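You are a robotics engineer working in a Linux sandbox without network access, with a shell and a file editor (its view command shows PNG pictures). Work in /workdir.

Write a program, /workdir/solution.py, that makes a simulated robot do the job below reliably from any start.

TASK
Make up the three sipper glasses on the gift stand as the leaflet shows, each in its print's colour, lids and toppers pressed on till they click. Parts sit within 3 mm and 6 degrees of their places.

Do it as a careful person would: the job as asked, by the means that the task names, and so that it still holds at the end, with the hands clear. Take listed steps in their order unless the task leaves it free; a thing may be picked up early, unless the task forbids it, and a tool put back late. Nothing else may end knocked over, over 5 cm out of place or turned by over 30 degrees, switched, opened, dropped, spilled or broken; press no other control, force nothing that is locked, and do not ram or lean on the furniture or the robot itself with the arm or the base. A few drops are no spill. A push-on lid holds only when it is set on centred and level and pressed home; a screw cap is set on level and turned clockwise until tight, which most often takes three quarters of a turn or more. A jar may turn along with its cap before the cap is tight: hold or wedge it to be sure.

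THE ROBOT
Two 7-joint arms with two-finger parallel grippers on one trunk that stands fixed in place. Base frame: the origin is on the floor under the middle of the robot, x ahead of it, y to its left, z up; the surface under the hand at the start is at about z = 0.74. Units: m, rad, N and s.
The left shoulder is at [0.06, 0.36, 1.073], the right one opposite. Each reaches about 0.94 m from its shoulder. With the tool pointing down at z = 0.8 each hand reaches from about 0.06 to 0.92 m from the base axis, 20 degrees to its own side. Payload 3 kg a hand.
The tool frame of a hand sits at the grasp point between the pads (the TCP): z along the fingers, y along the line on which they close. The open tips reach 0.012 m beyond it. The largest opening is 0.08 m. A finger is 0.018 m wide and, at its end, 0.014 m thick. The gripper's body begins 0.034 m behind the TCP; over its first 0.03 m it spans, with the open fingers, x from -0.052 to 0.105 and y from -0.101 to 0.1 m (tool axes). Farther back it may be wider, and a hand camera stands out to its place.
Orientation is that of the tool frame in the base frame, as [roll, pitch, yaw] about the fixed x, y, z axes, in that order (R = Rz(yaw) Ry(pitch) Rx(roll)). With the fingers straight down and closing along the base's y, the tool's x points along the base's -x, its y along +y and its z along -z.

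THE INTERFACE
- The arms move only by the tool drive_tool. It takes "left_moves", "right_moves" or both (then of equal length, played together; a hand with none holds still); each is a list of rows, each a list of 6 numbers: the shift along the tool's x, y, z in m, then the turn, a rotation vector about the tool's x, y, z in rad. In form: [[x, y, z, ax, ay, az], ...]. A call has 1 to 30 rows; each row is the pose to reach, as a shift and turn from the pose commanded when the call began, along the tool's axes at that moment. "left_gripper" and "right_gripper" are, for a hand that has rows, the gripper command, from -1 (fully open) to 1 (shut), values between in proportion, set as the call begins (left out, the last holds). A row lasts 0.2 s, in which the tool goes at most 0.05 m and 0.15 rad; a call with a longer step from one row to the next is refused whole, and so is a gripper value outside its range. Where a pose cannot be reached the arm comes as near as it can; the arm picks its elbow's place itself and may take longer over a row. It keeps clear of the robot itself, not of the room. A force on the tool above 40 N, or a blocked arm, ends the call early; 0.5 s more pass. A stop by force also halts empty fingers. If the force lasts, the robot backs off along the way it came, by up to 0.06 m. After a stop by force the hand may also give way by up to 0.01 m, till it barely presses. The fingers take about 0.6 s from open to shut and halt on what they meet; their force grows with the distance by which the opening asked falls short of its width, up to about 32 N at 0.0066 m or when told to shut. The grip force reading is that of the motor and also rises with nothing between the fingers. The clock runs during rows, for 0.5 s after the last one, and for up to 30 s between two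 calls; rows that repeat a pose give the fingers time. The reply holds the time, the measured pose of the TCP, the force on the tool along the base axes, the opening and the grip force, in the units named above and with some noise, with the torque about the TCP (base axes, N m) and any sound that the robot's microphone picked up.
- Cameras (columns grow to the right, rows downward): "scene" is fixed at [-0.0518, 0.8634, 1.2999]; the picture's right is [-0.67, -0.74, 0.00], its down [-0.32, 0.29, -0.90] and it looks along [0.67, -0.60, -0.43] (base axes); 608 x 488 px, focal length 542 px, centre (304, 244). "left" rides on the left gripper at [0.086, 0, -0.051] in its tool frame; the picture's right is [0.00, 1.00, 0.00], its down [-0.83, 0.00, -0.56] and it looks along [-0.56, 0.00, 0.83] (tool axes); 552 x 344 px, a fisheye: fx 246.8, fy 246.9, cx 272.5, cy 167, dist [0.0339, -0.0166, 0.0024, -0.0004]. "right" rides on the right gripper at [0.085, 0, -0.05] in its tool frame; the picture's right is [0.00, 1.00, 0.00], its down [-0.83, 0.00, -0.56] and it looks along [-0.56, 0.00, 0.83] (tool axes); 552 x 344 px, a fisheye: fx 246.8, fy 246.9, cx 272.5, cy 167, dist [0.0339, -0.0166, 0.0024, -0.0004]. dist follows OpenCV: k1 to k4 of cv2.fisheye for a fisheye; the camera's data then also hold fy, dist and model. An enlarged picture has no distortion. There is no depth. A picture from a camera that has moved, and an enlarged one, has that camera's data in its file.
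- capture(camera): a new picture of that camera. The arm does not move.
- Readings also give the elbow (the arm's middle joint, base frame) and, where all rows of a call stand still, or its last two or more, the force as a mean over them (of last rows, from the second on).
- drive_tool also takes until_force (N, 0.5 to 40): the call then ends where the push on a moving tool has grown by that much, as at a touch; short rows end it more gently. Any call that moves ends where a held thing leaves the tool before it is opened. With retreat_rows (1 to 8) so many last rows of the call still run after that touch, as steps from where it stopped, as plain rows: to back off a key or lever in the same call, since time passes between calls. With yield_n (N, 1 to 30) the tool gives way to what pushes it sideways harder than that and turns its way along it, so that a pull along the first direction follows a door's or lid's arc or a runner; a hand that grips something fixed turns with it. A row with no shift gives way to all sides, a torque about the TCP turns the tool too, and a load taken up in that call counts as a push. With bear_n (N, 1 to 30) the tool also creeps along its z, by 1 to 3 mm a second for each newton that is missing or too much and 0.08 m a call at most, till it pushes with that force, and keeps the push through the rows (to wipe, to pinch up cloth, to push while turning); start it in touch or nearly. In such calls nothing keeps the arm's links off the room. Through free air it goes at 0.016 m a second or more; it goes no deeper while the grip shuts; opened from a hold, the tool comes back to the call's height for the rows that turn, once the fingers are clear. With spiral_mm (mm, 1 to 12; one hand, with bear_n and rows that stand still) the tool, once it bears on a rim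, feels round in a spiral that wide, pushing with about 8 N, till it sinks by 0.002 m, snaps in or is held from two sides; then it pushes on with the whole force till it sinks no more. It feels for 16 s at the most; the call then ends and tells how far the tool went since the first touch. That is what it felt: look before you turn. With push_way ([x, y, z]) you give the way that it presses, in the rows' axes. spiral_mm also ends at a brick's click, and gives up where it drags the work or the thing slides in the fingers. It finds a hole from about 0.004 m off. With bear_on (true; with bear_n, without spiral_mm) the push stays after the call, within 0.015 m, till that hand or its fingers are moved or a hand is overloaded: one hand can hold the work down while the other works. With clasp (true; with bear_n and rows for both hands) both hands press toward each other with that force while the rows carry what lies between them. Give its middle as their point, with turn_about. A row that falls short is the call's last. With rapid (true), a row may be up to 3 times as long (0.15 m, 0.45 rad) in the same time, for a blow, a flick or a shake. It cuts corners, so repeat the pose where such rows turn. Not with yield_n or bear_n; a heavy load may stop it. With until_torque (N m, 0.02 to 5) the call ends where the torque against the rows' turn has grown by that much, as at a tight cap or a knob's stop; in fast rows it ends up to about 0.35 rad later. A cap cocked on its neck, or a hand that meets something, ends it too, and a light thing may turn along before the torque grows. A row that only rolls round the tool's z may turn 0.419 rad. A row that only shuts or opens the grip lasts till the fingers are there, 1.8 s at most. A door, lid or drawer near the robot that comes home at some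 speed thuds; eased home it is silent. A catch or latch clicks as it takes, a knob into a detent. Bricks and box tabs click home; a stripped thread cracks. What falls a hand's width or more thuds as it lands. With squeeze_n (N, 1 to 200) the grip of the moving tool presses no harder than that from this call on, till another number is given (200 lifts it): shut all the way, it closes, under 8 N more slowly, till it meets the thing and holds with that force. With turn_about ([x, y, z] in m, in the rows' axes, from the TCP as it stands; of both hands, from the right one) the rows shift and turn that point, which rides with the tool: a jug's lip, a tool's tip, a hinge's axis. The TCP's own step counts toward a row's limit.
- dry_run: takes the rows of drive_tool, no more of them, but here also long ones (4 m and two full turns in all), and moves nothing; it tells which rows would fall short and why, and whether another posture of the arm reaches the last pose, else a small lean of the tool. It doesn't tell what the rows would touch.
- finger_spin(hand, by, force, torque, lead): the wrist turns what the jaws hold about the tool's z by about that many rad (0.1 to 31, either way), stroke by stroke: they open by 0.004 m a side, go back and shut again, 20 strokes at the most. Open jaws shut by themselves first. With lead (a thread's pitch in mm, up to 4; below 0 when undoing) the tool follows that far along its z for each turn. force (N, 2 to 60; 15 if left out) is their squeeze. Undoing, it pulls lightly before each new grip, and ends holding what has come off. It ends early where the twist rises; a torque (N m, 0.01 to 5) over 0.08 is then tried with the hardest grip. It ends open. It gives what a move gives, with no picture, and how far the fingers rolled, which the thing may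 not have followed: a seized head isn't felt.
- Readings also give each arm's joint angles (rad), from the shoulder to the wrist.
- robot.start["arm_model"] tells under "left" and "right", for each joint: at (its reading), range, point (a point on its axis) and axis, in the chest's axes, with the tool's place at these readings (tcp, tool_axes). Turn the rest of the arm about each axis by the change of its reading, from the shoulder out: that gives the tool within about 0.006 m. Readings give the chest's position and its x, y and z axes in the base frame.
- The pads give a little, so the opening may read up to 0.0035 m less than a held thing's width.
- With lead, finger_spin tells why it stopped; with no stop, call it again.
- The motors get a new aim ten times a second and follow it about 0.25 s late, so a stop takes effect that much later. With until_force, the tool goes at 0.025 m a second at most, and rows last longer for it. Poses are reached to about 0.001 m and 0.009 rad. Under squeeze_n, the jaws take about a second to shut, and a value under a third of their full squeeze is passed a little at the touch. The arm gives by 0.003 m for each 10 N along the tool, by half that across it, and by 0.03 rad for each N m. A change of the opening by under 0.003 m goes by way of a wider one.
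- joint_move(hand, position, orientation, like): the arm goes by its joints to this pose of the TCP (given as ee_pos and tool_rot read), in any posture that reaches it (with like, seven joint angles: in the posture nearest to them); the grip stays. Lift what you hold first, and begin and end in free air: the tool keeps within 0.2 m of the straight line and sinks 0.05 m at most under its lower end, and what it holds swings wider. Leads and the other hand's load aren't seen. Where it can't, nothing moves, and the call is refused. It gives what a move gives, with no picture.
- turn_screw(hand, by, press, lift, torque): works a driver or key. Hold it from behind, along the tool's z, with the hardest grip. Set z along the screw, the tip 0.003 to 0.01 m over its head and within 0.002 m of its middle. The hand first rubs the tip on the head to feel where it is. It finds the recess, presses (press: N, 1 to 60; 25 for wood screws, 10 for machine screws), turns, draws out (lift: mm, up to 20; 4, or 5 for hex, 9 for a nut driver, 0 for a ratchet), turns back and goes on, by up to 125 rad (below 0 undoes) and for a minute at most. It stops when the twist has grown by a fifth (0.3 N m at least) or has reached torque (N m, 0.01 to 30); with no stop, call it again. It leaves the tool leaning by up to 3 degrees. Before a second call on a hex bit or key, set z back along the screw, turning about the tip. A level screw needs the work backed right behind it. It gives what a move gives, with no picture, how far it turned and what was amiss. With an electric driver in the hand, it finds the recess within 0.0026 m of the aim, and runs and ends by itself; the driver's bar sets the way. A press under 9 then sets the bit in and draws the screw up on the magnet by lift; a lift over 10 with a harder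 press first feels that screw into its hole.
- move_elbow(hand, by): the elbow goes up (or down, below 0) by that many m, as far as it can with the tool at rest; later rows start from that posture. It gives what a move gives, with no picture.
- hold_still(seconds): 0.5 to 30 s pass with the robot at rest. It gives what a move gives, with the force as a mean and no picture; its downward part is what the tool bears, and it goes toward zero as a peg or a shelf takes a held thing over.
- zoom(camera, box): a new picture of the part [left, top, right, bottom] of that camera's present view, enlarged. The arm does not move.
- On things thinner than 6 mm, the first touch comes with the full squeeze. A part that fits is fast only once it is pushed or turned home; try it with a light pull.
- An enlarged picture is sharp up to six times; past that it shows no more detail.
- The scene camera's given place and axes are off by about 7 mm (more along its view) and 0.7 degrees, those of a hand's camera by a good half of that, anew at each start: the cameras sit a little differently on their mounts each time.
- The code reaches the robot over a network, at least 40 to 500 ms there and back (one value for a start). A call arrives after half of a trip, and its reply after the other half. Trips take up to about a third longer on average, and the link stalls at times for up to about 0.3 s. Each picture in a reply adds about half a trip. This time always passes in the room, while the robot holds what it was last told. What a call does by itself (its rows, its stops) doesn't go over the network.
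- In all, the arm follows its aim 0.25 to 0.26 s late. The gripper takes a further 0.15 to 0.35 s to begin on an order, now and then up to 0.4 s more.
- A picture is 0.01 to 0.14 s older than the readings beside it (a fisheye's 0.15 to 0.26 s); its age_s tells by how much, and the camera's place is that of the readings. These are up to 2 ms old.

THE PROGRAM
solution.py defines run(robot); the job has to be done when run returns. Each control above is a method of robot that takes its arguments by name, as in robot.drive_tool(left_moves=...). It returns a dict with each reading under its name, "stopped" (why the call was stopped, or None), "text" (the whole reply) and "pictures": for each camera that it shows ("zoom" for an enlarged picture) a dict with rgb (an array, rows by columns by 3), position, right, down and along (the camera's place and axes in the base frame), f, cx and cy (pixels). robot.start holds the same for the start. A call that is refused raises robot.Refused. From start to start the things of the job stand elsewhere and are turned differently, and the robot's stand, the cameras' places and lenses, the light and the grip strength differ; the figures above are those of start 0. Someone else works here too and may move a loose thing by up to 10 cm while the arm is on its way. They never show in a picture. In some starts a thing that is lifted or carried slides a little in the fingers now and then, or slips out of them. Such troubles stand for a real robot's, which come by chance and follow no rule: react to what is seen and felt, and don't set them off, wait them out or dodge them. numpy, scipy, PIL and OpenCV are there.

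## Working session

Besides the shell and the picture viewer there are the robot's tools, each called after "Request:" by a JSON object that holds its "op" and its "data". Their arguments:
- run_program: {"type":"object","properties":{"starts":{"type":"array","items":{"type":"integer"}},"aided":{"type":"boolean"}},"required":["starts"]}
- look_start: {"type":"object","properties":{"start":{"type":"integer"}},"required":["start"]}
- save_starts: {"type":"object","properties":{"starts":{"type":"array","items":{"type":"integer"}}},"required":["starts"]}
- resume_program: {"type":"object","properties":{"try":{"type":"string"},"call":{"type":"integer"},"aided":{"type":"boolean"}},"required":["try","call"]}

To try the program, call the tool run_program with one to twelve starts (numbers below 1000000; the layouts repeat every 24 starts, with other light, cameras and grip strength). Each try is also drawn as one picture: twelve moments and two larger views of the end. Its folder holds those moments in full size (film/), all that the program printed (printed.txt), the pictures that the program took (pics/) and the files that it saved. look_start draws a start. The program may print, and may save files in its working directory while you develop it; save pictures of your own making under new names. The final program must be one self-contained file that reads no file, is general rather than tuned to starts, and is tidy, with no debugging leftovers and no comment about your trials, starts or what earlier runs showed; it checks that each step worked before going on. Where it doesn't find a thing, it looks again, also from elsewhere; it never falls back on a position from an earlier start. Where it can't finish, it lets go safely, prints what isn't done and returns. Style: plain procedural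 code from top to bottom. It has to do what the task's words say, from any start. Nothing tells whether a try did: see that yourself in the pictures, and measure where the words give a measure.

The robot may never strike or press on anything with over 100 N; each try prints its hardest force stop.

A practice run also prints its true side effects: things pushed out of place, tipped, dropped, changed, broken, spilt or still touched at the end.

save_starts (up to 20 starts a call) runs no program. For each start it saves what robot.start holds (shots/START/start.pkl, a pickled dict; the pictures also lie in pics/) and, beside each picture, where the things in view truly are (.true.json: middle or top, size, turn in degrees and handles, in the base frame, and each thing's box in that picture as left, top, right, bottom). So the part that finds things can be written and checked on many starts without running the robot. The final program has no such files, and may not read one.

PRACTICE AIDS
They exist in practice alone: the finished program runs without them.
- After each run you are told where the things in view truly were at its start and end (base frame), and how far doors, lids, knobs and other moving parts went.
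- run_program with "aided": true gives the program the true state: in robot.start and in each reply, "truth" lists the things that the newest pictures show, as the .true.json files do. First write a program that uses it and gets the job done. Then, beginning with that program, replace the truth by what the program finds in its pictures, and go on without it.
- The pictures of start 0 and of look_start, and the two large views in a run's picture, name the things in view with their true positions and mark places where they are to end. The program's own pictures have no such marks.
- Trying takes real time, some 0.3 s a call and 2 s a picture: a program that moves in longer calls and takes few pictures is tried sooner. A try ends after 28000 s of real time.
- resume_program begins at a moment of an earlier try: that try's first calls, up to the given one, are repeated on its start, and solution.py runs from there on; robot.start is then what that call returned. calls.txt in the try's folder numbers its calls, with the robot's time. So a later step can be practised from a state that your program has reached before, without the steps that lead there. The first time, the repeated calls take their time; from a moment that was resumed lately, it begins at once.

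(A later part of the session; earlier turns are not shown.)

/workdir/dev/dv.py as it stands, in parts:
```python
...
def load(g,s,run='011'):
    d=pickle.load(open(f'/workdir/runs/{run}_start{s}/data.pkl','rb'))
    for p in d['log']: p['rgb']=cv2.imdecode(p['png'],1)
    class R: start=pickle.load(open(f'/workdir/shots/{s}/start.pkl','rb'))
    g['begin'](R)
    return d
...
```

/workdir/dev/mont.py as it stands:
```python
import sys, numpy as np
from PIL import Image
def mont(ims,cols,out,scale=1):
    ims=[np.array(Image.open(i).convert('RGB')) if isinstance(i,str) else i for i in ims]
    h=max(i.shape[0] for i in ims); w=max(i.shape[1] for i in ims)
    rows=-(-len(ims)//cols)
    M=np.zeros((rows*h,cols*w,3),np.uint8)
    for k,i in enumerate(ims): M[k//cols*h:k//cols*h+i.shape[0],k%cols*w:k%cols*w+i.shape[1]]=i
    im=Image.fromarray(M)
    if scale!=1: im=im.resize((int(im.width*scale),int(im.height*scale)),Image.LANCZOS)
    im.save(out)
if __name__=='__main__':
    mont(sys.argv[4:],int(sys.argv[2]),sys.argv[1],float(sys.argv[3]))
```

```bash
cd /workdir; cat dev/p3.py; cat dev/dv.py; cat dev/ev2.py; cat dev/refcal.py
```

```text
# ------------------------------------------------------------------ finding the things

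FOUND = 0.3     # the least score that counts as a sighting
CERTAIN = 0.62
CELL = 0.004
CELLS = np.dstack(np.meshgrid(np.arange(0.15, 1.2, CELL), np.arange(-0.75, 0.9, CELL), [MAT], indexing="ij"))
STAND_HEIGHT = 0.752


@functools.lru_cache(None)
def resting_turns(kind):
    """The ways a part may rest: upright, propped on an edge, on its side or upside down."""
    tilts = {"topper": (0, 18, 72, 90, 162, 180), "glass": (0, 90)}
    rolls = range(0, 60, 15) if kind == "topper" else (0,)
    turns = []
    for lean in np.radians(tilts.get(kind, (0, 10, 22, 90, 160, 180))):
        count = int(np.sin(lean) * (60 if kind == "glass" else 24)) + 1
        turns += [turn(UP * way) @ turn([0, lean, 0]) @ turn(UP * np.radians(roll))
                  for way in np.arange(count) * 2 * np.pi / count for roll in rolls[::1 + (count > 12)]]
    return turns


def drop(kind, R):
    """How far a part reaches below its middle."""
    return -(rims(kind)[0] @ R[2]).min()


def resting(kind, colour, picture, pixel, R):
    return thing(kind, colour, at_height(picture, pixel, (TABLE + MAT) / 2 + drop(kind, R)), R)


@functools.lru_cache(None)
def skin_points(kind):
    """Points about 5 mm apart on the outside of a shape."""
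    points = []
    for x, y, inner, outer, bottom, top in SHAPES[kind]:
        rings = [(outer, z) for z in np.linspace(bottom, top, int((top - bottom) / 0.006) + 2)]
        rings += [(r, z) for r in np.arange(inner, outer - 0.003, 0.007) for z in (bottom, top)]
        points += [[x, y, z] + r * circle(int(1200 * r) + 4) for r, z in rings]
    if kind == "stand":
        points += [list(itertools.product(np.linspace(-0.125, 0.125, 36), np.linspace(-0.046, 0.046, 14), [-0.001]))]
    return np.vstack(points)


def surface(part):
    return part["p"] + skin_points(part["kind"]) @ part["R"].T


def hand_corners(pose, gap):
    return [pose[0] + np.array(list(itertools.product(*box))) @ pose[1].T for box in hand_boxes(gap)]


def on_table(p, margin=0.0):
    near, far, right, left = state["table"]
    return ((p[..., 0] > near + margin) & (p[..., 0] < far - margin)
            & (p[..., 1] > right + margin) & (p[..., 1] < left - margin))


def cover(picture, points, grow):
    """The pixels that the hull of the points covers."""
    place, axes = camera(picture)
    points = points[(points - place) @ axes[:, 2] > 0.02]
    mask = np.zeros(picture["rgb"].shape[:2], np.uint8)
    if len(points):
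        hull = cv2.convexHull(np.int32(np.clip(project(picture, points), -20000, 20000)))
        cv2.fillConvexPoly(mask, hull, 1)
        cv2.polylines(mask, [hull], True, 1, 1 + int(2 * grow / pixel_size(picture, points.mean(0))))
    return mask > 0


def unexplained(picture, known, grow=0.002):
    """The pixels that show neither the hand, the leaflet nor a known thing."""
    if "free" not in picture:
        picture["free"] = ~np.any([cover(picture, box, 0.001)
                                   for box in hand_corners(picture["pose"], picture["gap"])[:7]], 0)
    free = picture["free"] & ~cover(picture, state["leaflet"], 0.004)
    for part in known:
        free &= ~cover(picture, surface(part), grow)
    return free


def overhead(pictures, layer, known=()):
    """A map of the table: for each cell, the mean of that layer of the pictures that show it."""
    total = np.zeros(CELLS.shape[:2] + (2,), np.float32)
    for picture in pictures:
        free = unexplained(picture, known)
        total += sample(np.dstack([layer(picture) * free, free]), project(picture, CELLS))
    return total[..., 0] / np.maximum(total[..., 1], 0.5)


def find_table(pictures):
    """The near, far, right and left edge of the table, where its light top meets the dark floor."""
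    def light(picture):
        grey = picture["value"] * (picture["saturation"] < 0.2)
        return (grey > 0.5 * np.percentile(grey, 90)) | picture["masks"]["teal"]

    top = overhead(pictures, light)
    xs, ys = CELLS[:, 0, 0], CELLS[0, :, 1]
    rise = ndimage.gaussian_filter1d(top[:, abs(ys - 0.1) < 0.45].mean(1), 2, order=1)
    near = xs[(rise * (xs < 0.65)).argmax()]
    rise = ndimage.gaussian_filter1d(top[abs(xs - near - 0.2) < 0.18].mean(0), 2, order=1)
    return near, xs[-1], ys[(rise * (ys < -0.33)).argmax()], ys[(rise * (ys > 0.43)).argmin()]


def triangulate(pictures):
    """Points in space, from details that two of the pictures share."""
    details = []
    for picture in pictures:
        spots, looks = cv2.SIFT_create(600).detectAndCompute(cv2.cvtColor(picture["rgb"], cv2.COLOR_RGB2GRAY), None)
        if len(spots) > 1:
            details.append((camera(picture)[0], rays(picture, [spot.pt for spot in spots]), looks))
    points = [np.zeros((0, 3))]
    for (a, rays_a, looks_a), (b, rays_b, looks_b) in itertools.combinations(details, 2):
        pairs = np.array([(m.queryIdx, m.trainIdx) for m in cv2.BFMatcher(crossCheck=True).match(looks_a, looks_b)])
        u, v = rays_a[pairs[:, 0]], rays_b[pairs[:, 1]]
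        normal = np.cross(u, v)
        spread = (normal ** 2).sum(1) + 1e-12
        distance = (np.cross(b - a, v) * normal).sum(1) / spread
        points.append((a + u * distance[:, None])[(abs(unit(normal) @ (b - a)) < 0.002) & (spread > 0.02)])
    return np.vstack(points)


def find_leaflet(pictures):
    """Points on the leaflet, a tent card 0.42 m wide whose printed side leans back by 30 degrees."""
    points = triangulate(pictures)
    points = points[(points[:, 2] > TABLE + 0.025) & (points[:, 2] < TABLE + 0.26) & on_table(points)]
    printed, axes = points[:0], None
    for yaw in np.radians(np.arange(-45, 45, 0.5)):
        trial = turn(UP * yaw) @ turn([0, np.radians(30), 0])
        depth = points @ trial[:, 0]
        level = abs(depth[:, None] - depth) < 0.003
        if len(points) and level.sum(1).max() > len(printed):
            printed, axes = points[level[level.sum(1).argmax()]], trial
    if len(printed) < 10:
        return np.zeros((0, 3))
    _, across, slant = axes.T
    foot = printed.mean(0) + slant * (TABLE - printed[:, 2].mean()) / slant[2]
    low, high = np.percentile((printed - foot) @ across, [5, 95])
    middles = np.arange(min(high - 0.21, 0), max(low + 0.21, 0.001), 0.001)
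    lines = middles[:, None] + [-0.21, -0.202, -0.101, 0, 0.101, 0.202, 0.21]
    ruled = foot + lines[..., None, None] * across + np.linspace(0.01, 0.13, 30)[:, None] * slant
    ink = sum(sample(trust(cv2.blur(picture["sharp"], (3, 3))), project(picture, ruled)) for picture in pictures)
    foot = foot + middles[ink.sum((1, 2)).argmax()] * across
    front = np.array([foot + a * across + b * slant
                      for a in np.linspace(-0.21, 0.21, 36) for b in np.linspace(0, 0.29, 25)])
    back = front + 2 * (0.29 - (front - foot) @ slant)[:, None] * slant * [1, 1, 0]
    return np.vstack([front, back[::2]])


def find_mat_edges(pictures, known):
    """Points on the wooden frames of the mats, bridged where parts lie on them."""
    wood = overhead(pictures, lambda picture: cv2.blur(np.float32(picture["masks"]["wood"]), (5, 5)), known)
    wood = np.uint8((wood > 0.2) & on_table(CELLS, 0.01))
    frames = np.zeros_like(wood)
    for size in ((1, 19), (19, 1)):
        thick = cv2.dilate(wood, np.ones((3, 3)))
        lines = cv2.morphologyEx(thick, cv2.MORPH_OPEN, np.ones(np.minimum(size, 11)))
        frames |= cv2.morphologyEx(lines, cv2.MORPH_CLOSE, np.ones(size))
    return CELLS[cv2.erode(frames, np.ones((2, 2))) > 0]


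def find_stand(pictures, load):
    """The stand, as a wooden board with a purple, a pink and a yellow place in a row."""
    maps = {name: overhead(pictures, lambda picture: picture["masks"][name]) for name in COLOURS + ("wood",)}
    marks = [("wood", x, y) for x in np.linspace(-0.115, 0.115, 9) for y in (-0.038, 0.038)]
    marks += [(colour, POCKETS[colour] + x, y) for colour in COLOURS for x, y, _ in 0.016 * circle(6)]
    middles = np.argwhere((cv2.blur(maps["wood"], (25, 25)) > 0.15) & on_table(CELLS))
    yaws = np.radians(np.arange(0, 360, 3))
    votes = np.zeros((len(yaws), len(middles)))
    for row, yaw in zip(votes, yaws):
        for name, x, y in marks:
            row += sample(maps[name], (middles + turn(UP * yaw)[:2, :2] @ [x, y] / CELL)[:, ::-1]) / len(marks)
    if votes.size == 0 or votes.max() < 0.45:
        return None
    i, j = np.unravel_index(votes.argmax(), votes.shape)
    p = np.r_[CELLS[tuple(middles[j])][:2], STAND_HEIGHT]
    guesses = [thing("stand", None, p, turn(UP * (yaws[i] + a))) for a in np.radians(np.arange(-6, 7, 1.5))]
    views = sorted(pictures, key=lambda picture: -in_view(picture, guesses[0]))[:2]
    return best_match(views, guesses, grid(0.01, 0.001), [3, 3, 0.1, 0.01, 0.01, 2], load)


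def patches(picture, mask):
    """The roundest places of a mask, widest first: their pixels and their radii (m) on the table."""
    filled = np.pad(ndimage.binary_fill_holes(mask), 1)
    depth = cv2.distanceTransform(np.uint8(filled), cv2.DIST_L2, 5)[1:-1, 1:-1].copy()
    found = []
    for _ in range(8):
        _, widest, _, pixel = cv2.minMaxLoc(depth)
        point = at_height(picture, pixel, MAT)
        if widest > 3 and on_table(point, -0.03):
            found.append((pixel, widest * pixel_size(picture, point)))
        cv2.circle(depth, pixel, int(1.7 * widest), 0, -1)
    return found


def straw_guesses(picture, colour, mask):
    """For each streak of the colour: a straw that stands in a holder and one that lies."""
    _, labels, stats, _ = cv2.connectedComponentsWithStats(cv2.dilate(np.uint8(mask), np.ones((9, 9))))
    for label in 1 + np.argsort(-stats[1:, cv2.CC_STAT_AREA])[:3]:
        pixels = np.argwhere((labels == label) & mask)[:, ::-1]
        tops = at_height(picture, pixels, MAT + 2 * half_height("straw"))
        distance = np.linalg.norm((tops - camera(picture)[0])[:, :2], axis=1)
        top = tops[distance >= distance.max() - 2 * radius("straw")].mean(0)
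        yield [thing("straw", colour, top - UP * half_height("straw"))]
        flat = at_height(picture, pixels, (TABLE + MAT) / 2 + radius("straw"))
        way = np.linalg.eigh(np.cov(flat.T, bias=True))[1][:, 2]
        ends = flat[[(flat @ way).argmin(), (flat @ way).argmax()]]
        if np.linalg.norm(ends[1] - ends[0]) > half_height("straw"):
            yield [thing("straw", colour, end + sign * half_height("straw") * way, turn(shortest_turn(UP, a * way)))
                   for end, sign in zip(ends, (1, -1)) for a in (1, -1)]


def colour_guesses(picture, kind, colour, known):
    """Groups of poses to try, one group for each patch of the colour that may be this part."""
    alike = [part for part in known if part["colour"] == colour or part["kind"] == "stand"]
    mask = picture["masks"][colour] & unexplained(picture, alike)
    if kind == "straw":
        return list(straw_guesses(picture, colour, mask))
    least, most = (0.005, 0.018) if kind == "topper" else (0.009, 0.05)
    return [[resting(kind, colour, picture, pixel, R) for R in resting_turns(kind)]
            for pixel, size in patches(picture, mask) if least < size < most]


def glass_guesses(picture):
    """Groups of poses to try, one group for each cluster of edges that nothing else explains."""
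    pixels = np.dstack(np.meshgrid(*map(np.arange, picture["clear"].shape[::-1])))
    strength = trust(picture["sharp"]) * picture["clear"] * on_table(at_height(picture, pixels, TABLE), 0.004)
    size = pixel_size(picture, at_height(picture, pixels.mean((0, 1)), TABLE))
    density = cv2.GaussianBlur(cv2.resize(strength, None, fx=0.25, fy=0.25, interpolation=cv2.INTER_AREA),
                               (0, 0), 0.004 / size)
    groups = []
    while len(groups) < 4 and density.max() > 0.06:
        pixel = cv2.minMaxLoc(density)[3]
        groups.append([resting("glass", None, picture, np.multiply(pixel, 4), R) for R in resting_turns("glass")])
        cv2.circle(density, pixel, int(0.012 / size), 0, -1)
    return groups


def without(picture, known):
    """A copy of the picture in which the known things and the mats' frames give no edges."""
    clear = picture["clear"] * unexplained(picture, known, 0.003)
    clear *= cv2.dilate(np.uint8(picture["masks"]["wood"]), np.ones((5, 5))) == 0
    return dict(picture, clear=clear, edges=picture["edges"] * clear[..., None], maps={})


def in_view(picture, part):
    """The share of the part that lies within the picture and clear of the hand."""
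    points = surface(part)[::7]
    return (in_frame(picture, project(picture, points)) & ~behind_hand(picture, points)).mean()


def find(pictures, kind, colour, known):
    """The best sighting of such a part that is none of the known things, or None."""
    if kind == "glass":
        pictures = [without(picture, known) for picture in pictures]
    groups = [(picture, group) for picture in pictures
              for group in (glass_guesses(picture) if kind == "glass"
                            else colour_guesses(picture, kind, colour, known))]
    shifts = grid(0.04, 0.0025) if kind == "glass" else grid(0.008, 0.0015)
    doubt = [4, 4, 0.2, 1, 1, 1] if kind == "straw" else [4, 4, 2, 6, 6, 6]
    best, source = dict(score=FOUND), None
    for picture, group in sorted(groups, key=lambda pair: -in_view(pair[0], pair[1][0])):
        part = best_match([picture], group, shifts, doubt, known)
        if part["score"] > best["score"] and on_table(part["p"]) and in_view(picture, part) > 0.7:
            best, source = part, picture
        if best["score"] > CERTAIN:
            break
    if source is None:
        return None
    way = unit(best["p"] - camera(source)[0])
    lowest = best["p"][2] - drop(kind, best["R"])
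    shifts = np.outer(np.linspace(TABLE, MAT, 10) - lowest, way / way[2])
    views = [picture for picture in pictures if in_view(picture, best) > 0.7]
    return dict(slide(views, best, shifts, known), score=best["score"])


def print_marks(picture, glass):
    """How much fine print of each colour the picture shows on the band of the glass that is printed."""
    around = circle(392) @ glass["R"].T
    wall = glass["p"] + radius("glass") * around + np.arange(-0.011, 0.026, 0.0004)[:, None, None] * glass["R"][:, 2]
    facing = abs((unit(camera(picture)[0] - wall) * around).sum(-1)) > 0.2
    strokes = [np.uint8(line) for line in (np.ones((1, 13)), np.ones((13, 1)), np.eye(9), np.eye(9)[::-1])]
    marks = []
    for colour in COLOURS:
        low, high = HUES[colour]
        tinted = np.clip(5 * picture["saturation"] - 0.4, 0, 1) * (picture["value"] > 0.08)
        ink, alike = (sample(tinted * (picture["hue"] > low - wider) * (picture["hue"] < high + wider),
                             project(picture, wall)) for wider in (0, 18))
        coarse = np.max([cv2.morphologyEx(alike, cv2.MORPH_OPEN, line) for line in strokes], 0)
        marks.append((np.maximum(ink - cv2.dilate(coarse, np.ones((3, 3))), 0) * facing).sum())
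    return np.array(marks)
import sys,pickle,glob,time,importlib,os
import numpy as np,cv2
sys.path.insert(0,'/workdir/dev')
from mont import mont
np.set_printoptions(precision=4,suppress=True,linewidth=160)
def lib(*parts):
    g={}
    src='\n\n'.join(open(f'/workdir/dev/{p}.py').read().strip('\n')+'\n' for p in parts)
    fn=f'/tmp/_lib{os.getpid()%2}.py'
    open(fn,'w').write(src)
    exec(compile(src,fn,'exec'),g); return g
def load(g,s,run='011'):
    d=pickle.load(open(f'/workdir/runs/{run}_start{s}/data.pkl','rb'))
    for p in d['log']: p['rgb']=cv2.imdecode(p['png'],1)
    class R: start=pickle.load(open(f'/workdir/shots/{s}/start.pkl','rb'))
    g['begin'](R)
    return d
KIND={'glass boot':'boot','sipper lid':'lid','straw topper':'topper','straw':'straw','sipper glass':'glass','gift stand':'stand'}
def kind(t):
    for k,v in KIND.items():
        if t['name'].endswith(k): return v
def colour(t):
    c=t['name'].split()[0]
    return c if c in('purple','pink','yellow') else None
def draw(g,pic,items,gain=1.3,others=(),size=6):
    im=np.clip(pic['rgb']*gain,0,255).astype(np.uint8).copy()
    for part in items:
        for u in g['outline'](pic,part,others)[1]: cv2.circle(im,(int(u[0]*8),int(u[1]*8)),size,(0,255,0),-1,cv2.LINE_AA,3)
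    return im
def label(im,s,y=20):
    cv2.putText(im,s,(5,y),0,0.7,(255,0,0),2); return im
STARTS=[0,1,2,5,7,8,9,10]
from dv import *
g=lib('p1','p2','p3'); globals().update(g)
REF=pickle.load(open('dev/ref.pkl','rb'))
ims=[]
for s in map(int,sys.argv[1:]):
    d=load(g,s); t0=time.time()
    for hand in HANDS: state['mount_error'][hand]=REF[s,hand]
    pics=[develop(p) for p in d['log'] if p['tag']=='survey']
    state['leaflet']=np.zeros((0,3)); state['table']=find_table(pics); state['leaflet']=find_leaflet(pics)
    st=find_stand(pics,[]); known=[st]; t=[t for t in d['truth'] if kind(t)=='stand'][0]
    print(s,np.array(state['table']),'stand',((st['p']-t['centre'])*1000).round(1),round(np.degrees(heading(st['R'][:,0]))-t['yaw'],1),round(st['score'],2),round(time.time()-t0,1))
    for k in ('lid','boot','topper','straw','glass'):
        t0=time.time(); o=[]
        for c in COLOURS:
            r=find(pics,k,c if k!='glass' else None,known)
            if r is None: o.append('NONE'); continue
            known.append(r)
            if k=='straw' and tilt(r)<10: known.append(thing('holder',None,np.r_[r['p'][:2],MAT+.015]))
            t=min([t for t in d['truth'] if kind(t)==k and colour(t) in(c,None)],key=lambda t:np.linalg.norm(t['centre']-r['p']))
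            o.append('%d%% %.0fmm %d/%d'%(r['score']*100,np.linalg.norm(t['centre']-r['p'])*1000,tilt(r),t['tilt']))
        print('  ',k,o,round(time.time()-t0,1))
    E=find_mat_edges(pics,known)
    im=np.uint8(np.dstack([overhead(pics,lambda p:p['rgb'][...,i]) for i in range(3)])); im=cv2.resize(im,None,fx=2,fy=2)
    for P,c in [(E,(255,0,0)),(state['leaflet'],(0,0,255))]+[(surface(k)[::5],(0,255,0)) for k in known]:
        for q in P: im[min(int((q[0]-.15)/.002),len(im)-1),int((q[1]+.75)/.002)]=c
    ims.append(im[::-1,::-1])
mont(ims,2,f'/tmp/m_{sys.argv[1]}.png')
from dv import *
g=lib('p1','p2'); globals().update(g)
def sightings(d,hand,kinds=('lid','boot','glass')):
    T=[t for t in d['truth'] if kind(t) in kinds and t['tilt']==0]
    S=[]
    for p in d['log']:
        if p['hand']!=hand: continue
        if 'edges' not in p: develop(p)
        for i,t in enumerate(T):
            part=thing(kind(t),colour(t),t['centre'])
            px=project(p,part['p']+0.035*circle(8))
            if not in_frame(p,px).all() or behind_hand(p,part['p']+0.03*circle(8)).any(): continue
            r=best_match([p],[part],grid(.016,.0015),[5,5,5,.1,.1,.1])
            r=fit([p],r,[20,20,20,.3,.3,.1])
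            if r['score']>.55:
                pl,ax=camera(p); S.append((p,i,(r['p']-pl)@ax,r['score']))
    return T,S
def solve(T,S,hand,sig=0.0003):
    P0=np.array([t['centre'] for t in T])
    def res(x,full=False):
        state['mount_error'][hand]=x[:6]; P=P0+x[6:].reshape(-1,3); out=[]
        for p,i,q,sc in S:
            pl,ax=camera(p); dd=(P[i]-pl)@ax-q; w=unit(q); al=dd@w
            lat=dd-al*w
            out.append(np.r_[lat[:2],al] if full else np.r_[lat[:2]/(0.0001+0.15*q[2]/p['f']),al/(0.002+10*q[2]/p['f'])])
        if full: return np.array(out)
        return np.r_[np.concatenate(out),x[:3]/.006,x[3:6]/.01,x[6:]/sig]
    r=least_squares(res,np.zeros(6+3*len(T)),loss='soft_l1',x_scale=1e-3)
    return r.x,res(r.x,True)
if __name__=='__main__':
  REF={}
  for s in STARTS:
    d=load(g,s)
    for hand in HANDS:
        for it in range(2):
            T,S=sightings(d,hand); x,r=solve(T,S,hand)
        REF[s,hand]=x[:6]
        K=np.array([kind(T[i]) for _,i,_,_ in S]); C=np.array([p['tag']!='survey' for p,_,_,_ in S])
        print(s,hand,len(S),(x[:3]*1000).round(1),np.degrees(x[3:6]).round(2),'lat',(np.median(abs(r[C,:2]))*1000).round(2),(np.median(abs(r[~C,:2]))*1000).round(2),'along',{k:(np.median(r[(K==k)&C,2]/[S[j][2][2] for j in np.where((K==k)&C)[0]])*100).round(2) for k in set(K[C])},'dP',(abs(x[6:]).max()*1000).round(2))
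  pickle.dump(REF,open('dev/ref.pkl','wb'))
```

View /workdir/start0/pics/000_scene.png

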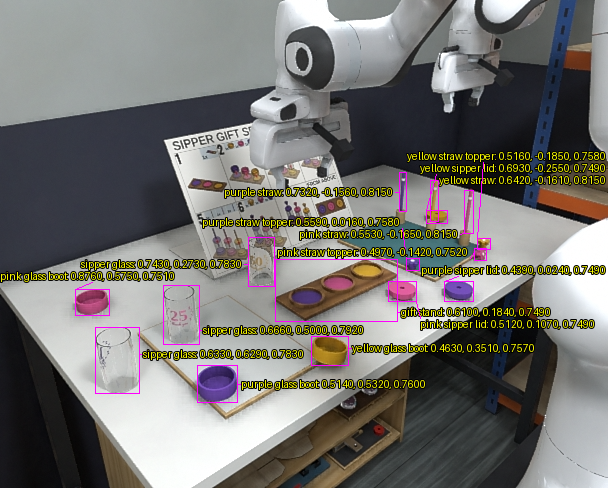

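View /tmp/m.png

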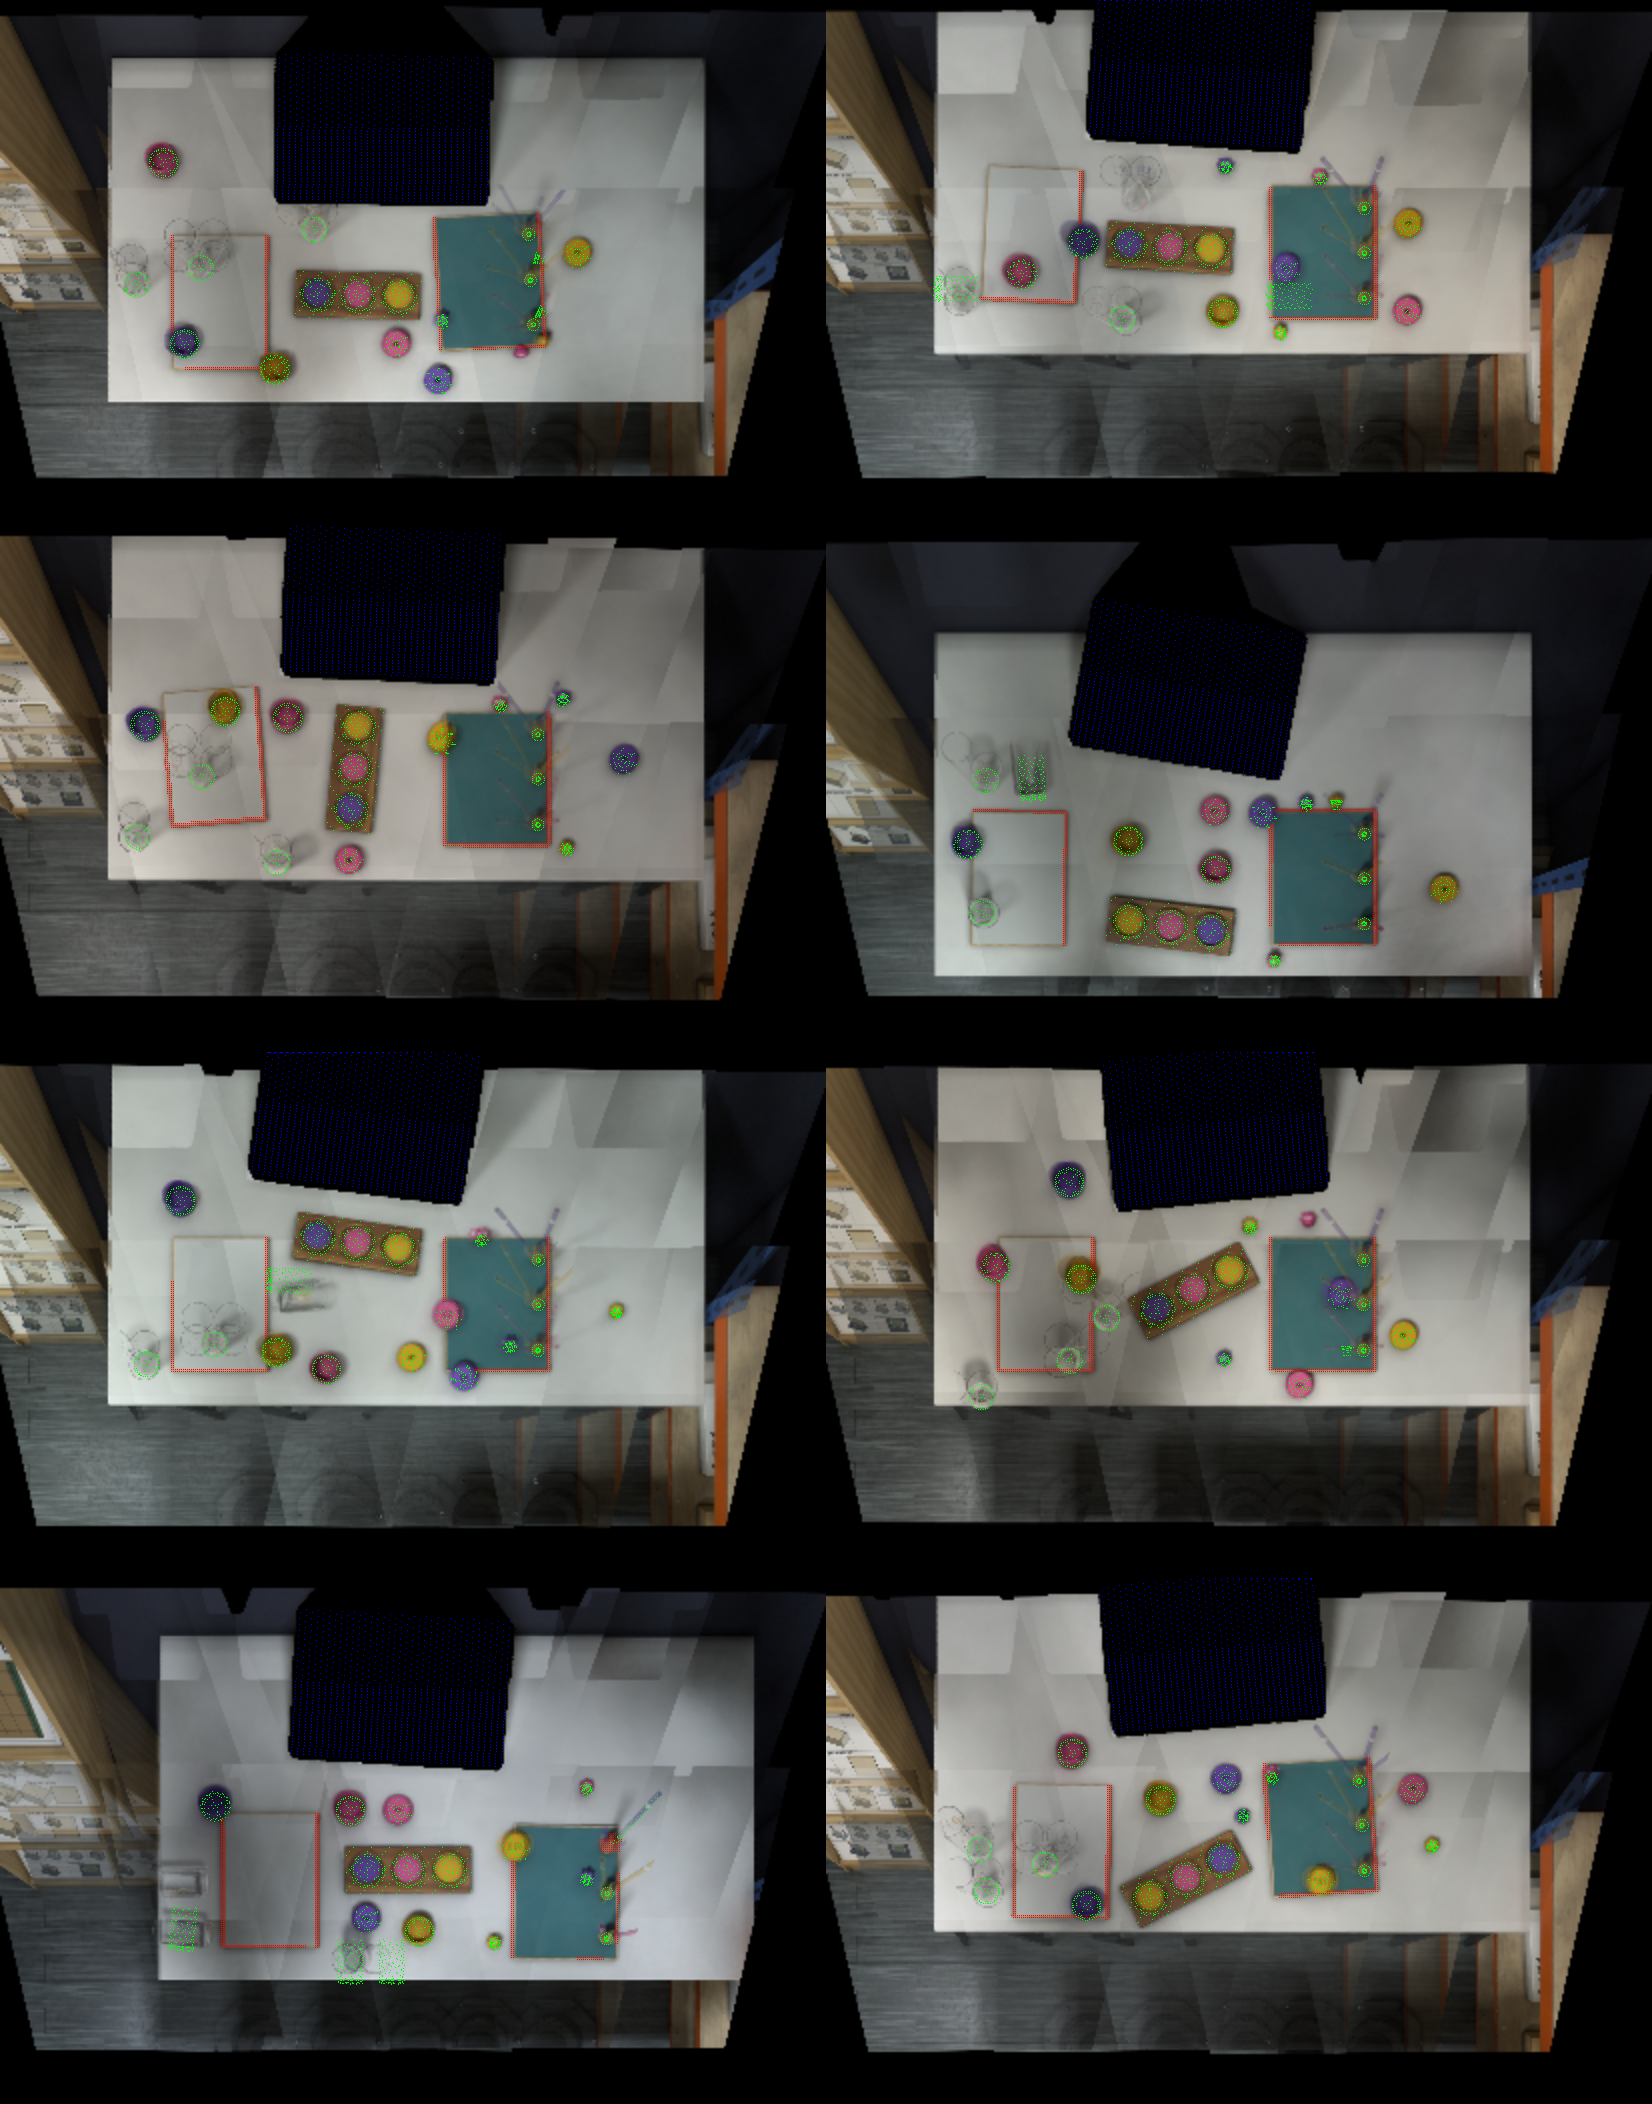

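```bash
cd /workdir; cat solution.py; cat dev/base0.py; cat dev/mont.py; python3 -c "
import json;print(json.dumps(json.load(open('shots/5/pics/000_scene.true.json')))[:1500])"
```

```text
"""Make up three sipper glasses on the gift stand, step by step as the leaflet shows."""
import cv2
import numpy as np
from scipy import ndimage
from scipy.optimize import least_squares
from scipy.spatial.transform import Rotation

# ------------------------------------------------------------------ the robot

HANDS = ("left", "right")
SIDE = {"left": 1, "right": -1}
UP = np.array([0.0, 0.0, 1.0])
FINGERS_DOWN = np.diag([-1.0, 1.0, -1.0])
OPEN = 0.08
ARM_REACH = 0.711                      # shoulder to wrist, a little short of stretched
WRIST_RANGE = np.radians([-195, 100])  # of the left hand; the right one is its mirror image

robot = None
state = {}


def unit(v):
    return v / np.maximum(np.linalg.norm(v, axis=-1, keepdims=True), 1e-12)


def turn(vector):
    return cv2.Rodrigues(np.asarray(vector, float))[0]


def turn_vector(R):
    return Rotation.from_matrix(R).as_rotvec()


def angle(a, b):
    return np.degrees(np.arccos(np.clip(unit(a) @ unit(b), -1, 1)))


def shortest_turn(a, b):
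    """The rotation vector that takes direction a to direction b."""
    normal = np.cross(a, b)
    if np.linalg.norm(normal) < 1e-9:
        normal = np.cross(a, [0.6, 0.8, 0.01])
    return unit(normal) * np.radians(angle(a, b))


def heading(v):
    return np.arctan2(v[1], v[0])


def tool(yaw, pitch=0.0):
    """Fingers down and camera toward the robot at (0, 0); a pitch above 0 raises the camera."""
    return turn(UP * yaw) @ FINGERS_DOWN @ turn([0, np.radians(pitch), 0])


def shoulder(hand):
    return np.array([0.06, 0.36 * SIDE[hand], 1.073])


def lean_and_yaw(hand, p, R):
    """Split a tool orientation into a lean and a yaw, the yaw on the wrist's own branch."""
    lean = shortest_turn(-UP, R[:, 2])
    yaw = heading(-(turn(lean).T @ R)[:, 0])
    middle = heading(p - shoulder(hand)) + SIDE[hand] * WRIST_RANGE.mean()
    return lean, middle + (yaw - middle + np.pi) % (2 * np.pi) - np.pi


def stretch(hand, p, R):
    """Distance from the shoulder to the wrist's middle with the tool at this pose."""
    d = p - 0.207 * R[:, 2] - shoulder(hand)
    along = d @ R[:, 2]
    return np.hypot(along, np.linalg.norm(d - along * R[:, 2]) - 0.088)


def wrist_turn(hand, p, R):
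    return SIDE[hand] * (lean_and_yaw(hand, p, R)[1] - heading(p - shoulder(hand)))


def reaches(hand, p, R):
    return (0.25 < stretch(hand, p, R) < ARM_REACH
            and WRIST_RANGE[0] < wrist_turn(hand, p, R) < WRIST_RANGE[1])


def measured(hand):
    reply = state["reply"]
    return (np.array(reply[hand + "_ee_pos"]),
            Rotation.from_euler("xyz", reply[hand + "_tool_rot"]).as_matrix())


def finger_gap(hand):
    return state["reply"][hand + "_finger_gap"]


def poses_between(hand, start, end, step):
    lean0, yaw0 = lean_and_yaw(hand, *start)
    lean1, yaw1 = lean_and_yaw(hand, *end)
    swing = np.linalg.norm(lean1 - lean0) + abs(yaw1 - yaw0)
    n = int(np.ceil(max(np.linalg.norm(end[0] - start[0]) / step, swing / 0.14, 1e-3)))
    return [(start[0] + s * (end[0] - start[0]),
             turn(lean0 + s * (lean1 - lean0)) @ tool(yaw0 + s * (yaw1 - yaw0)))
            for s in np.arange(1, n + 1) / n]


def poses_through(hand, start, waypoints, step=0.04):
    poses = [start]
    for waypoint in waypoints:
        poses += poses_between(hand, poses[-1], waypoint, step)
    return poses[1:]


def rows_for(hand, poses):
    p0, R0 = state["aim"][hand]
    return [np.r_[R0.T @ (p - p0), turn_vector(R0.T @ R)].tolist() for p, R in poses]


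def drive(hand, poses, gap=None, **options):
    """Play the poses as rows. True if they ran to their end."""
    if gap is not None:
        options[hand + "_gripper"] = float(np.clip(1 - 2 * gap / OPEN, -1, 1))
    while poses:
        R0 = state["aim"][hand][1]
        count = next((i for i, (_, R) in enumerate(poses[:30]) if np.trace(R0.T @ R) < -0.8), 30)
        batch, poses = poses[:count], poses[count:]
        reply = robot.drive_tool(**{hand + "_moves": rows_for(hand, batch)}, **options)
        state["reply"] = reply
        state["heard"] += str(reply.get("heard", ""))
        p, R = measured(hand)
        if reply["stopped"] and "as much as was asked" in reply["stopped"]:
            origin = state["aim"][hand][0]
            way = unit(batch[-1][0] - origin)
            state["aim"][hand] = (origin + way * ((p - origin) @ way), R0)
            return False
        if reply["stopped"] or np.linalg.norm(p - batch[-1][0]) > 0.008:
            state["aim"][hand] = (p, R)
            return False
        state["aim"][hand] = batch[-1]
    return True


def move(hand, waypoints, gap=None):
    """Go through the waypoints in free air and ease into the last one."""
    poses = poses_through(hand, state["aim"][hand], waypoints)
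    before = poses[-2] if len(poses) > 1 else state["aim"][hand]
    p, R = poses[-1]
    easing = [(p + s * (before[0] - p), R) for s in (0.25, 0.06, 0)]
    return drive(hand, poses[:-1] + easing, gap)


# ------------------------------------------------------------------ the hand cameras

def begin(machine):
    global robot
    robot = machine
    state.clear()
    state.update(reply=robot.start, heard="", aim={}, mount={}, lens={}, mount_error={})
    for hand in HANDS:
        p, R = state["aim"][hand] = measured(hand)
        lens = state["lens"][hand] = robot.start["pictures"][hand]
        state["mount"][hand] = (R.T @ (lens["position"] - p), R.T @ camera_axes(lens))
        state["mount_error"][hand] = np.zeros(6)


def camera_axes(picture):
    u, _, vt = np.linalg.svd(np.array([picture["right"], picture["down"], picture["along"]]).T)
    return u @ vt


def fisheye_pixels(hand, pose, points):
    """Where the points would show in the hand's fisheye with the tool at this pose."""
    lens, (offset, axes) = state["lens"][hand], state["mount"][hand]
    q = ((np.atleast_2d(points) - pose[0]) @ pose[1] - offset) @ axes
    off_axis = np.arctan2(np.hypot(q[:, 0], q[:, 1]), q[:, 2])
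    bent = off_axis * np.polyval(np.r_[lens["dist"][::-1], 1], off_axis ** 2)
    return [lens["cx"], lens["cy"]] + lens["f"] * bent[:, None] * unit(q[:, :2])


def zoom(hand, box):
    """An enlarged picture, with the tool's pose and opening at the time."""
    picture = robot.zoom(camera=hand, box=[int(round(x)) for x in box])["pictures"]["zoom"]
    return dict(picture, hand=hand, pose=measured(hand), gap=finger_gap(hand),
                axes=camera_axes(picture))


def zoom_on(hand, points, margin):
    """An enlarged picture of the points and the margin (m) around them."""
    around = np.atleast_2d(points)[:, None] + margin * np.vstack([np.eye(3), -np.eye(3)])
    pixels = fisheye_pixels(hand, measured(hand), around.reshape(-1, 3))
    low, high = pixels.min(0), pixels.max(0)
    size = np.array(state["lens"][hand]["rgb"].shape[1::-1])
    half = np.clip((high - low).max() / 2, 46, 150)
    middle = np.clip((low + high) / 2, half, size - half)
    return zoom(hand, np.r_[middle - half, middle + half])


def camera(picture):
    """The true place and axes of the camera, as far as its mount has been measured."""
    error = state["mount_error"][picture["hand"]]
    return picture["position"] + picture["axes"] @ error[:3], picture["axes"] @ turn(error[3:])


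def project(picture, points):
    place, axes = camera(picture)
    q = (points - place) @ axes
    return picture["f"] * q[..., :2] / np.maximum(q[..., 2:], 1e-3) + [picture["cx"], picture["cy"]]


def rays(picture, pixels):
    flat = (np.asarray(pixels, float) - [picture["cx"], picture["cy"]]) / picture["f"]
    return unit(np.concatenate([flat, np.ones_like(flat[..., :1])], -1)) @ camera(picture)[1].T


def at_height(picture, pixels, z):
    place, way = camera(picture)[0], rays(picture, pixels)
    return place + way * (z - place[2]) / np.minimum(way[..., 2:], -1e-3)


def viewing_pose(hand, point, R, height, sideways=0.0, down=-8.0):
    """The tool's pose at this height from which the point shows so many degrees off the camera's axis."""
    offset, axes = state["mount"][hand]
    way = R @ axes @ unit(np.r_[np.tan(np.radians([sideways, down])), 1])
    place = point + way * (height + (R @ offset)[2] - point[2]) / way[2]
    return place - R @ offset, R

import pickle
LOG=[]
def keep(pic,tag,**kw):
    d=dict(pic,tag=tag,**kw); d['png']=cv2.imencode('.png',d.pop('rgb'))[1]; LOG.append(d)
def run(machine):
    begin(machine)
    truth={}
    for t in robot.start['truth']: truth[(t['name'],tuple(t['centre']))]=t
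    truth=list(truth.values())
    for hand,ys in (('left',(0.1,0.35,0.6)),('right',(-0.1,-0.33))):
        p,R=state['aim'][hand]
        move(hand,[(np.r_[p[:2],1.08],R)],gap=0)
        st=[(0.50,y,15) for y in ys]+[(0.68,y,3) for y in ys[::-1]]
        for x,y,pitch in st:
            ok=move(hand,[(np.array([x,y,1.08]),tool(0,pitch))])
            if not ok: print('fail',hand,x,y,stretch(hand,np.array([x,y,1.08]),tool(0,pitch)))
            keep(zoom(hand,[142,0,402,260]),'survey')
        move(hand,[(np.array([0.4,0.42*SIDE[hand],1.08]),tool(0))],gap=0.08)
    for hand in HANDS:
        c=[t for t in truth if ('lid' in t['name'] or 'boot' in t['name']) and t['tilt']==0]
        t=min(c,key=lambda t:np.linalg.norm(np.array(t['centre'][:2])-[0.5,0.3*SIDE[hand]]))
        P=np.array(t['centre']); az=heading(P-shoulder(hand))
        for yaw,pitch,z,u,v in [(-90,0,.93,0,5),(-30,0,.93,25,-25),(0,20,1.06,0,0),(0,25,.93,0,5),(30,0,.93,-25,-25),(90,0,.93,0,5)]:
            pose=viewing_pose(hand,P,tool(az+np.radians(yaw),pitch),z,u,v)
            if reaches(hand,*pose):
                ok=move(hand,[pose])
                if ok: keep(zoom_on(hand,P,0.045),'calib',thing=t)
                else: print('fail calib',hand,yaw,state['reply']['stopped'])
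            else: print('skip',hand,yaw,pitch)
        mine=[t for t in truth if (t['centre'][1]>-0.04)==(hand=='left')]
        mine.sort(key=lambda t:t['centre'][1])
        for t in mine:
            P=np.array(t['centre']); az=heading(P-shoulder(hand))
            odd=t['tilt']>5 or t['name']=='sipper glass'
            for dy in ((0,-60*SIDE[hand]) if odd else (0,)):
                for pitch,v in ((0,-8),(0,2),(-10,0),(-20,0),(-25,5)):
                    pose=viewing_pose(hand,P,tool(az+np.radians(dy),pitch),0.94 if dy==0 else 1.02,0,v)
                    if reaches(hand,*pose):
                        if move(hand,[pose]):
                            keep(zoom_on(hand,P,max(t['size'])*0.55+0.02),'close',thing=t)
                        else: print('fail',hand,t['name'],state['reply']['stopped'])
                        break
        move(hand,[(np.array([0.4,0.42*SIDE[hand],1.08]),tool(0))])
    pickle.dump(dict(log=LOG,truth=truth,mount=state['mount']),open('data.pkl','wb'))
import time, pickle
import numpy as np, cv2
from scipy.spatial.transform import Rotation as Rot
S={}
def pose(r,h):
    return np.array(r[h+'_ee_pos']), Rot.from_euler('xyz',r[h+'_tool_rot']).as_matrix()
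def tool(yaw=0,pitch=0):
    # yaw 0: camera toward the robot
    return Rot.from_euler('z',yaw,degrees=True).as_matrix()@np.diag([-1.,1,-1])@Rot.from_euler('y',pitch,degrees=True).as_matrix()
def init(robot):
    S['robot']=robot; S['r']=robot.start
    for h in('left','right'): S[h]=pose(robot.start,h)
def go(h,p,R=None,step=0.04,hold=0,**kw):
    p0,R0=S[h]
    if R is None: R=R0
    p=np.array(p,float)
    d=R0.T@(p-p0); w=Rot.from_matrix(R0.T@R).as_rotvec()
    n=int(max(1,np.ceil(np.linalg.norm(d)/step-1e-6),np.ceil(np.linalg.norm(w)/0.14)))
    rows=[list(np.r_[d,w]*(i+1)/n) for i in range(n)]
    rows+=[rows[-1]]*hold
    if 'grip' in kw: kw[h+'_gripper']=kw.pop('grip')
    t=time.time()
    r=S['robot'].drive_tool(**{h+'_moves':rows},**kw)
    S['r']=r
    pm,Rm=pose(r,h)
    S[h]=(pm,Rm) if r['stopped'] else (p,R)
    if S.get('v',1): print(h[0],pm.round(4),'err',((pm-p)*1000).round(1),'F',r[h+'_ft_force'],'gap',r[h+'_finger_gap'],'stop',(r['stopped'] or '')[:70],r.get('heard',''))
    return r
def things(r,name): return [t for t in r['truth'] if t['name']==name]
CAM=np.array([0.086,0,-0.051]); CAMR=np.array([[0,1,0],[-0.8262,0,-0.5633],[-0.5633,0,0.8262]]).T
def fish_px(v):
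    th=np.arctan2(np.hypot(v[0],v[1]),v[2]); k=[0.0339,-0.0166,0.0024,-0.0004]
    td=th*(1+k[0]*th**2+k[1]*th**4+k[2]*th**6+k[3]*th**8)
    return np.array([272.5,167])+246.8*td*v[:2]/max(np.hypot(v[0],v[1]),1e-9)
def zoom_at(h,P,rad):
    p,R=pose(S['r'],h)
    v=(R@CAMR).T@(np.array(P)-p-R@CAM)
    c=fish_px(v); w=246.8*rad/np.linalg.norm(v)
    b=[max(0,c[0]-w),max(0,c[1]-w),min(552,c[0]+w),min(344,c[1]+w)]
    r=S['robot'].zoom(camera=h,box=[int(x) for x in b])
    return r
def look(h,P,dist,yaw,pitch,rad):
    R=tool(yaw,pitch)
    c=np.array(P)-dist*(R@CAMR)[:,2]
    go(h,c-R@CAM,R,hold=2)
    return zoom_at(h,P,rad)
def scene_zoom(P,rad):
    c=S['robot'].start['pictures']['scene']
    d=np.array(P)-c['position']; z=d@c['along']
    u=c['cx']+c['f']*(d@c['right'])/z; v=c['cy']+c['f']*(d@c['down'])/z; w=c['f']*rad/z
    return S['robot'].zoom(camera='scene',box=[max(0,int(u-w)),max(0,int(v-w*.8)),min(608,int(u+w)),min(488,int(v+w*.8))])
def extra(r):
    L=[l for l in r['text'].split('\n') if not any(k in l for k in('ee_pos','tool_rot','ft_force','_torque','finger_gap','gripper_force','joint','elbow','chest','clock','right_mean'))]
    L=[l for l in L if not l.startswith('stopped in')]
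    if L and S.get('v',1): print('   >>',L)
def dz(h,d,**kw):
    r=go(h,S[h][0]+[0,0,d],**kw); extra(r); return r
def gap(g): return 1-2*g/0.08
def tr(name):
    r=S['robot'].capture(camera='scene')
    for t in r['truth']:
        if name in t['name']: print('   T',t['name'],t['centre'],t['yaw'],t['tilt'],t['foot_top_z'])
import sys, numpy as np
from PIL import Image
def mont(ims,cols,out,scale=1):
    ims=[np.array(Image.open(i).convert('RGB')) if isinstance(i,str) else i for i in ims]
    h=max(i.shape[0] for i in ims); w=max(i.shape[1] for i in ims)
    rows=-(-len(ims)//cols)
    M=np.zeros((rows*h,cols*w,3),np.uint8)
    for k,i in enumerate(ims): M[k//cols*h:k//cols*h+i.shape[0],k%cols*w:k%cols*w+i.shape[1]]=i
    im=Image.fromarray(M)
    if scale!=1: im=im.resize((int(im.width*scale),int(im.height*scale)),Image.LANCZOS)
    im.save(out)
if __name__=='__main__':
    mont(sys.argv[4:],int(sys.argv[2]),sys.argv[1],float(sys.argv[3]))
{"time_s": 0.0, "things": [{"name": "gift stand", "centre": [0.4, 0.213, 0.749], "size": [0.25, 0.092, 0.019], "yaw": 83.0, "tilt": 0, "foot_top_z": [0.74, 0.759], "box": [314, 267, 389, 331]}, {"name": "purple glass boot", "centre": [0.565, 0.618, 0.758], "size": [0.057, 0.057, 0.022], "yaw": 3.0, "tilt": 16, "foot_top_z": [0.739, 0.777], "box": [189, 381, 230, 421]}, {"name": "sipper glass", "centre": [0.703, 0.494, 0.765], "size": [0.05, 0.05, 0.086], "yaw": 95.0, "tilt": 90, "foot_top_z": [0.73, 0.799], "box": [127, 329, 183, 361]}, {"name": "purple straw", "centre": [0.586, -0.175, 0.815], "size": [0.008, 0.008, 0.132], "yaw": 0.0, "tilt": 0, "foot_top_z": [0.749, 0.881], "box": [299, 172, 303, 211]}, {"name": "pink glass boot", "centre": [0.513, 0.122, 0.751], "size": [0.057, 0.057, 0.022], "yaw": -74.0, "tilt": 0, "foot_top_z":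 [0.74, 0.762], "box": [294, 261, 321, 281]}, {"name": "sipper glass", "centre": [0.428, 0.588, 0.792], "size": [0.05, 0.05, 0.086], "yaw": -157.0, "tilt": 0, "foot_top_z": [0.749, 0.835], "box": [288, 346, 322, 414]}, {"name": "pink straw", "centre": [0.406, -0.175, 0.815], "size": [0.008, 0.008, 0.132], "yaw": 0.0, "tilt": 0, "foot_top_z": [0.749, 0.881], "box": [370, 176, 375, 216]}, {"name": "yellow glass boot", "centre": [0.571, 0.298, 0.751], "size": [0.057, 0.057, 0.022], "yaw": 95.0, "tilt": 0, "foot_top_z": [0.74, 0.762], "box": [245, 294, 275, 318]}, {"name": "sipper glass", "centre": [0.693, 0.582, 0.783], "size": [0.05, 0.05, 0.086], 
```

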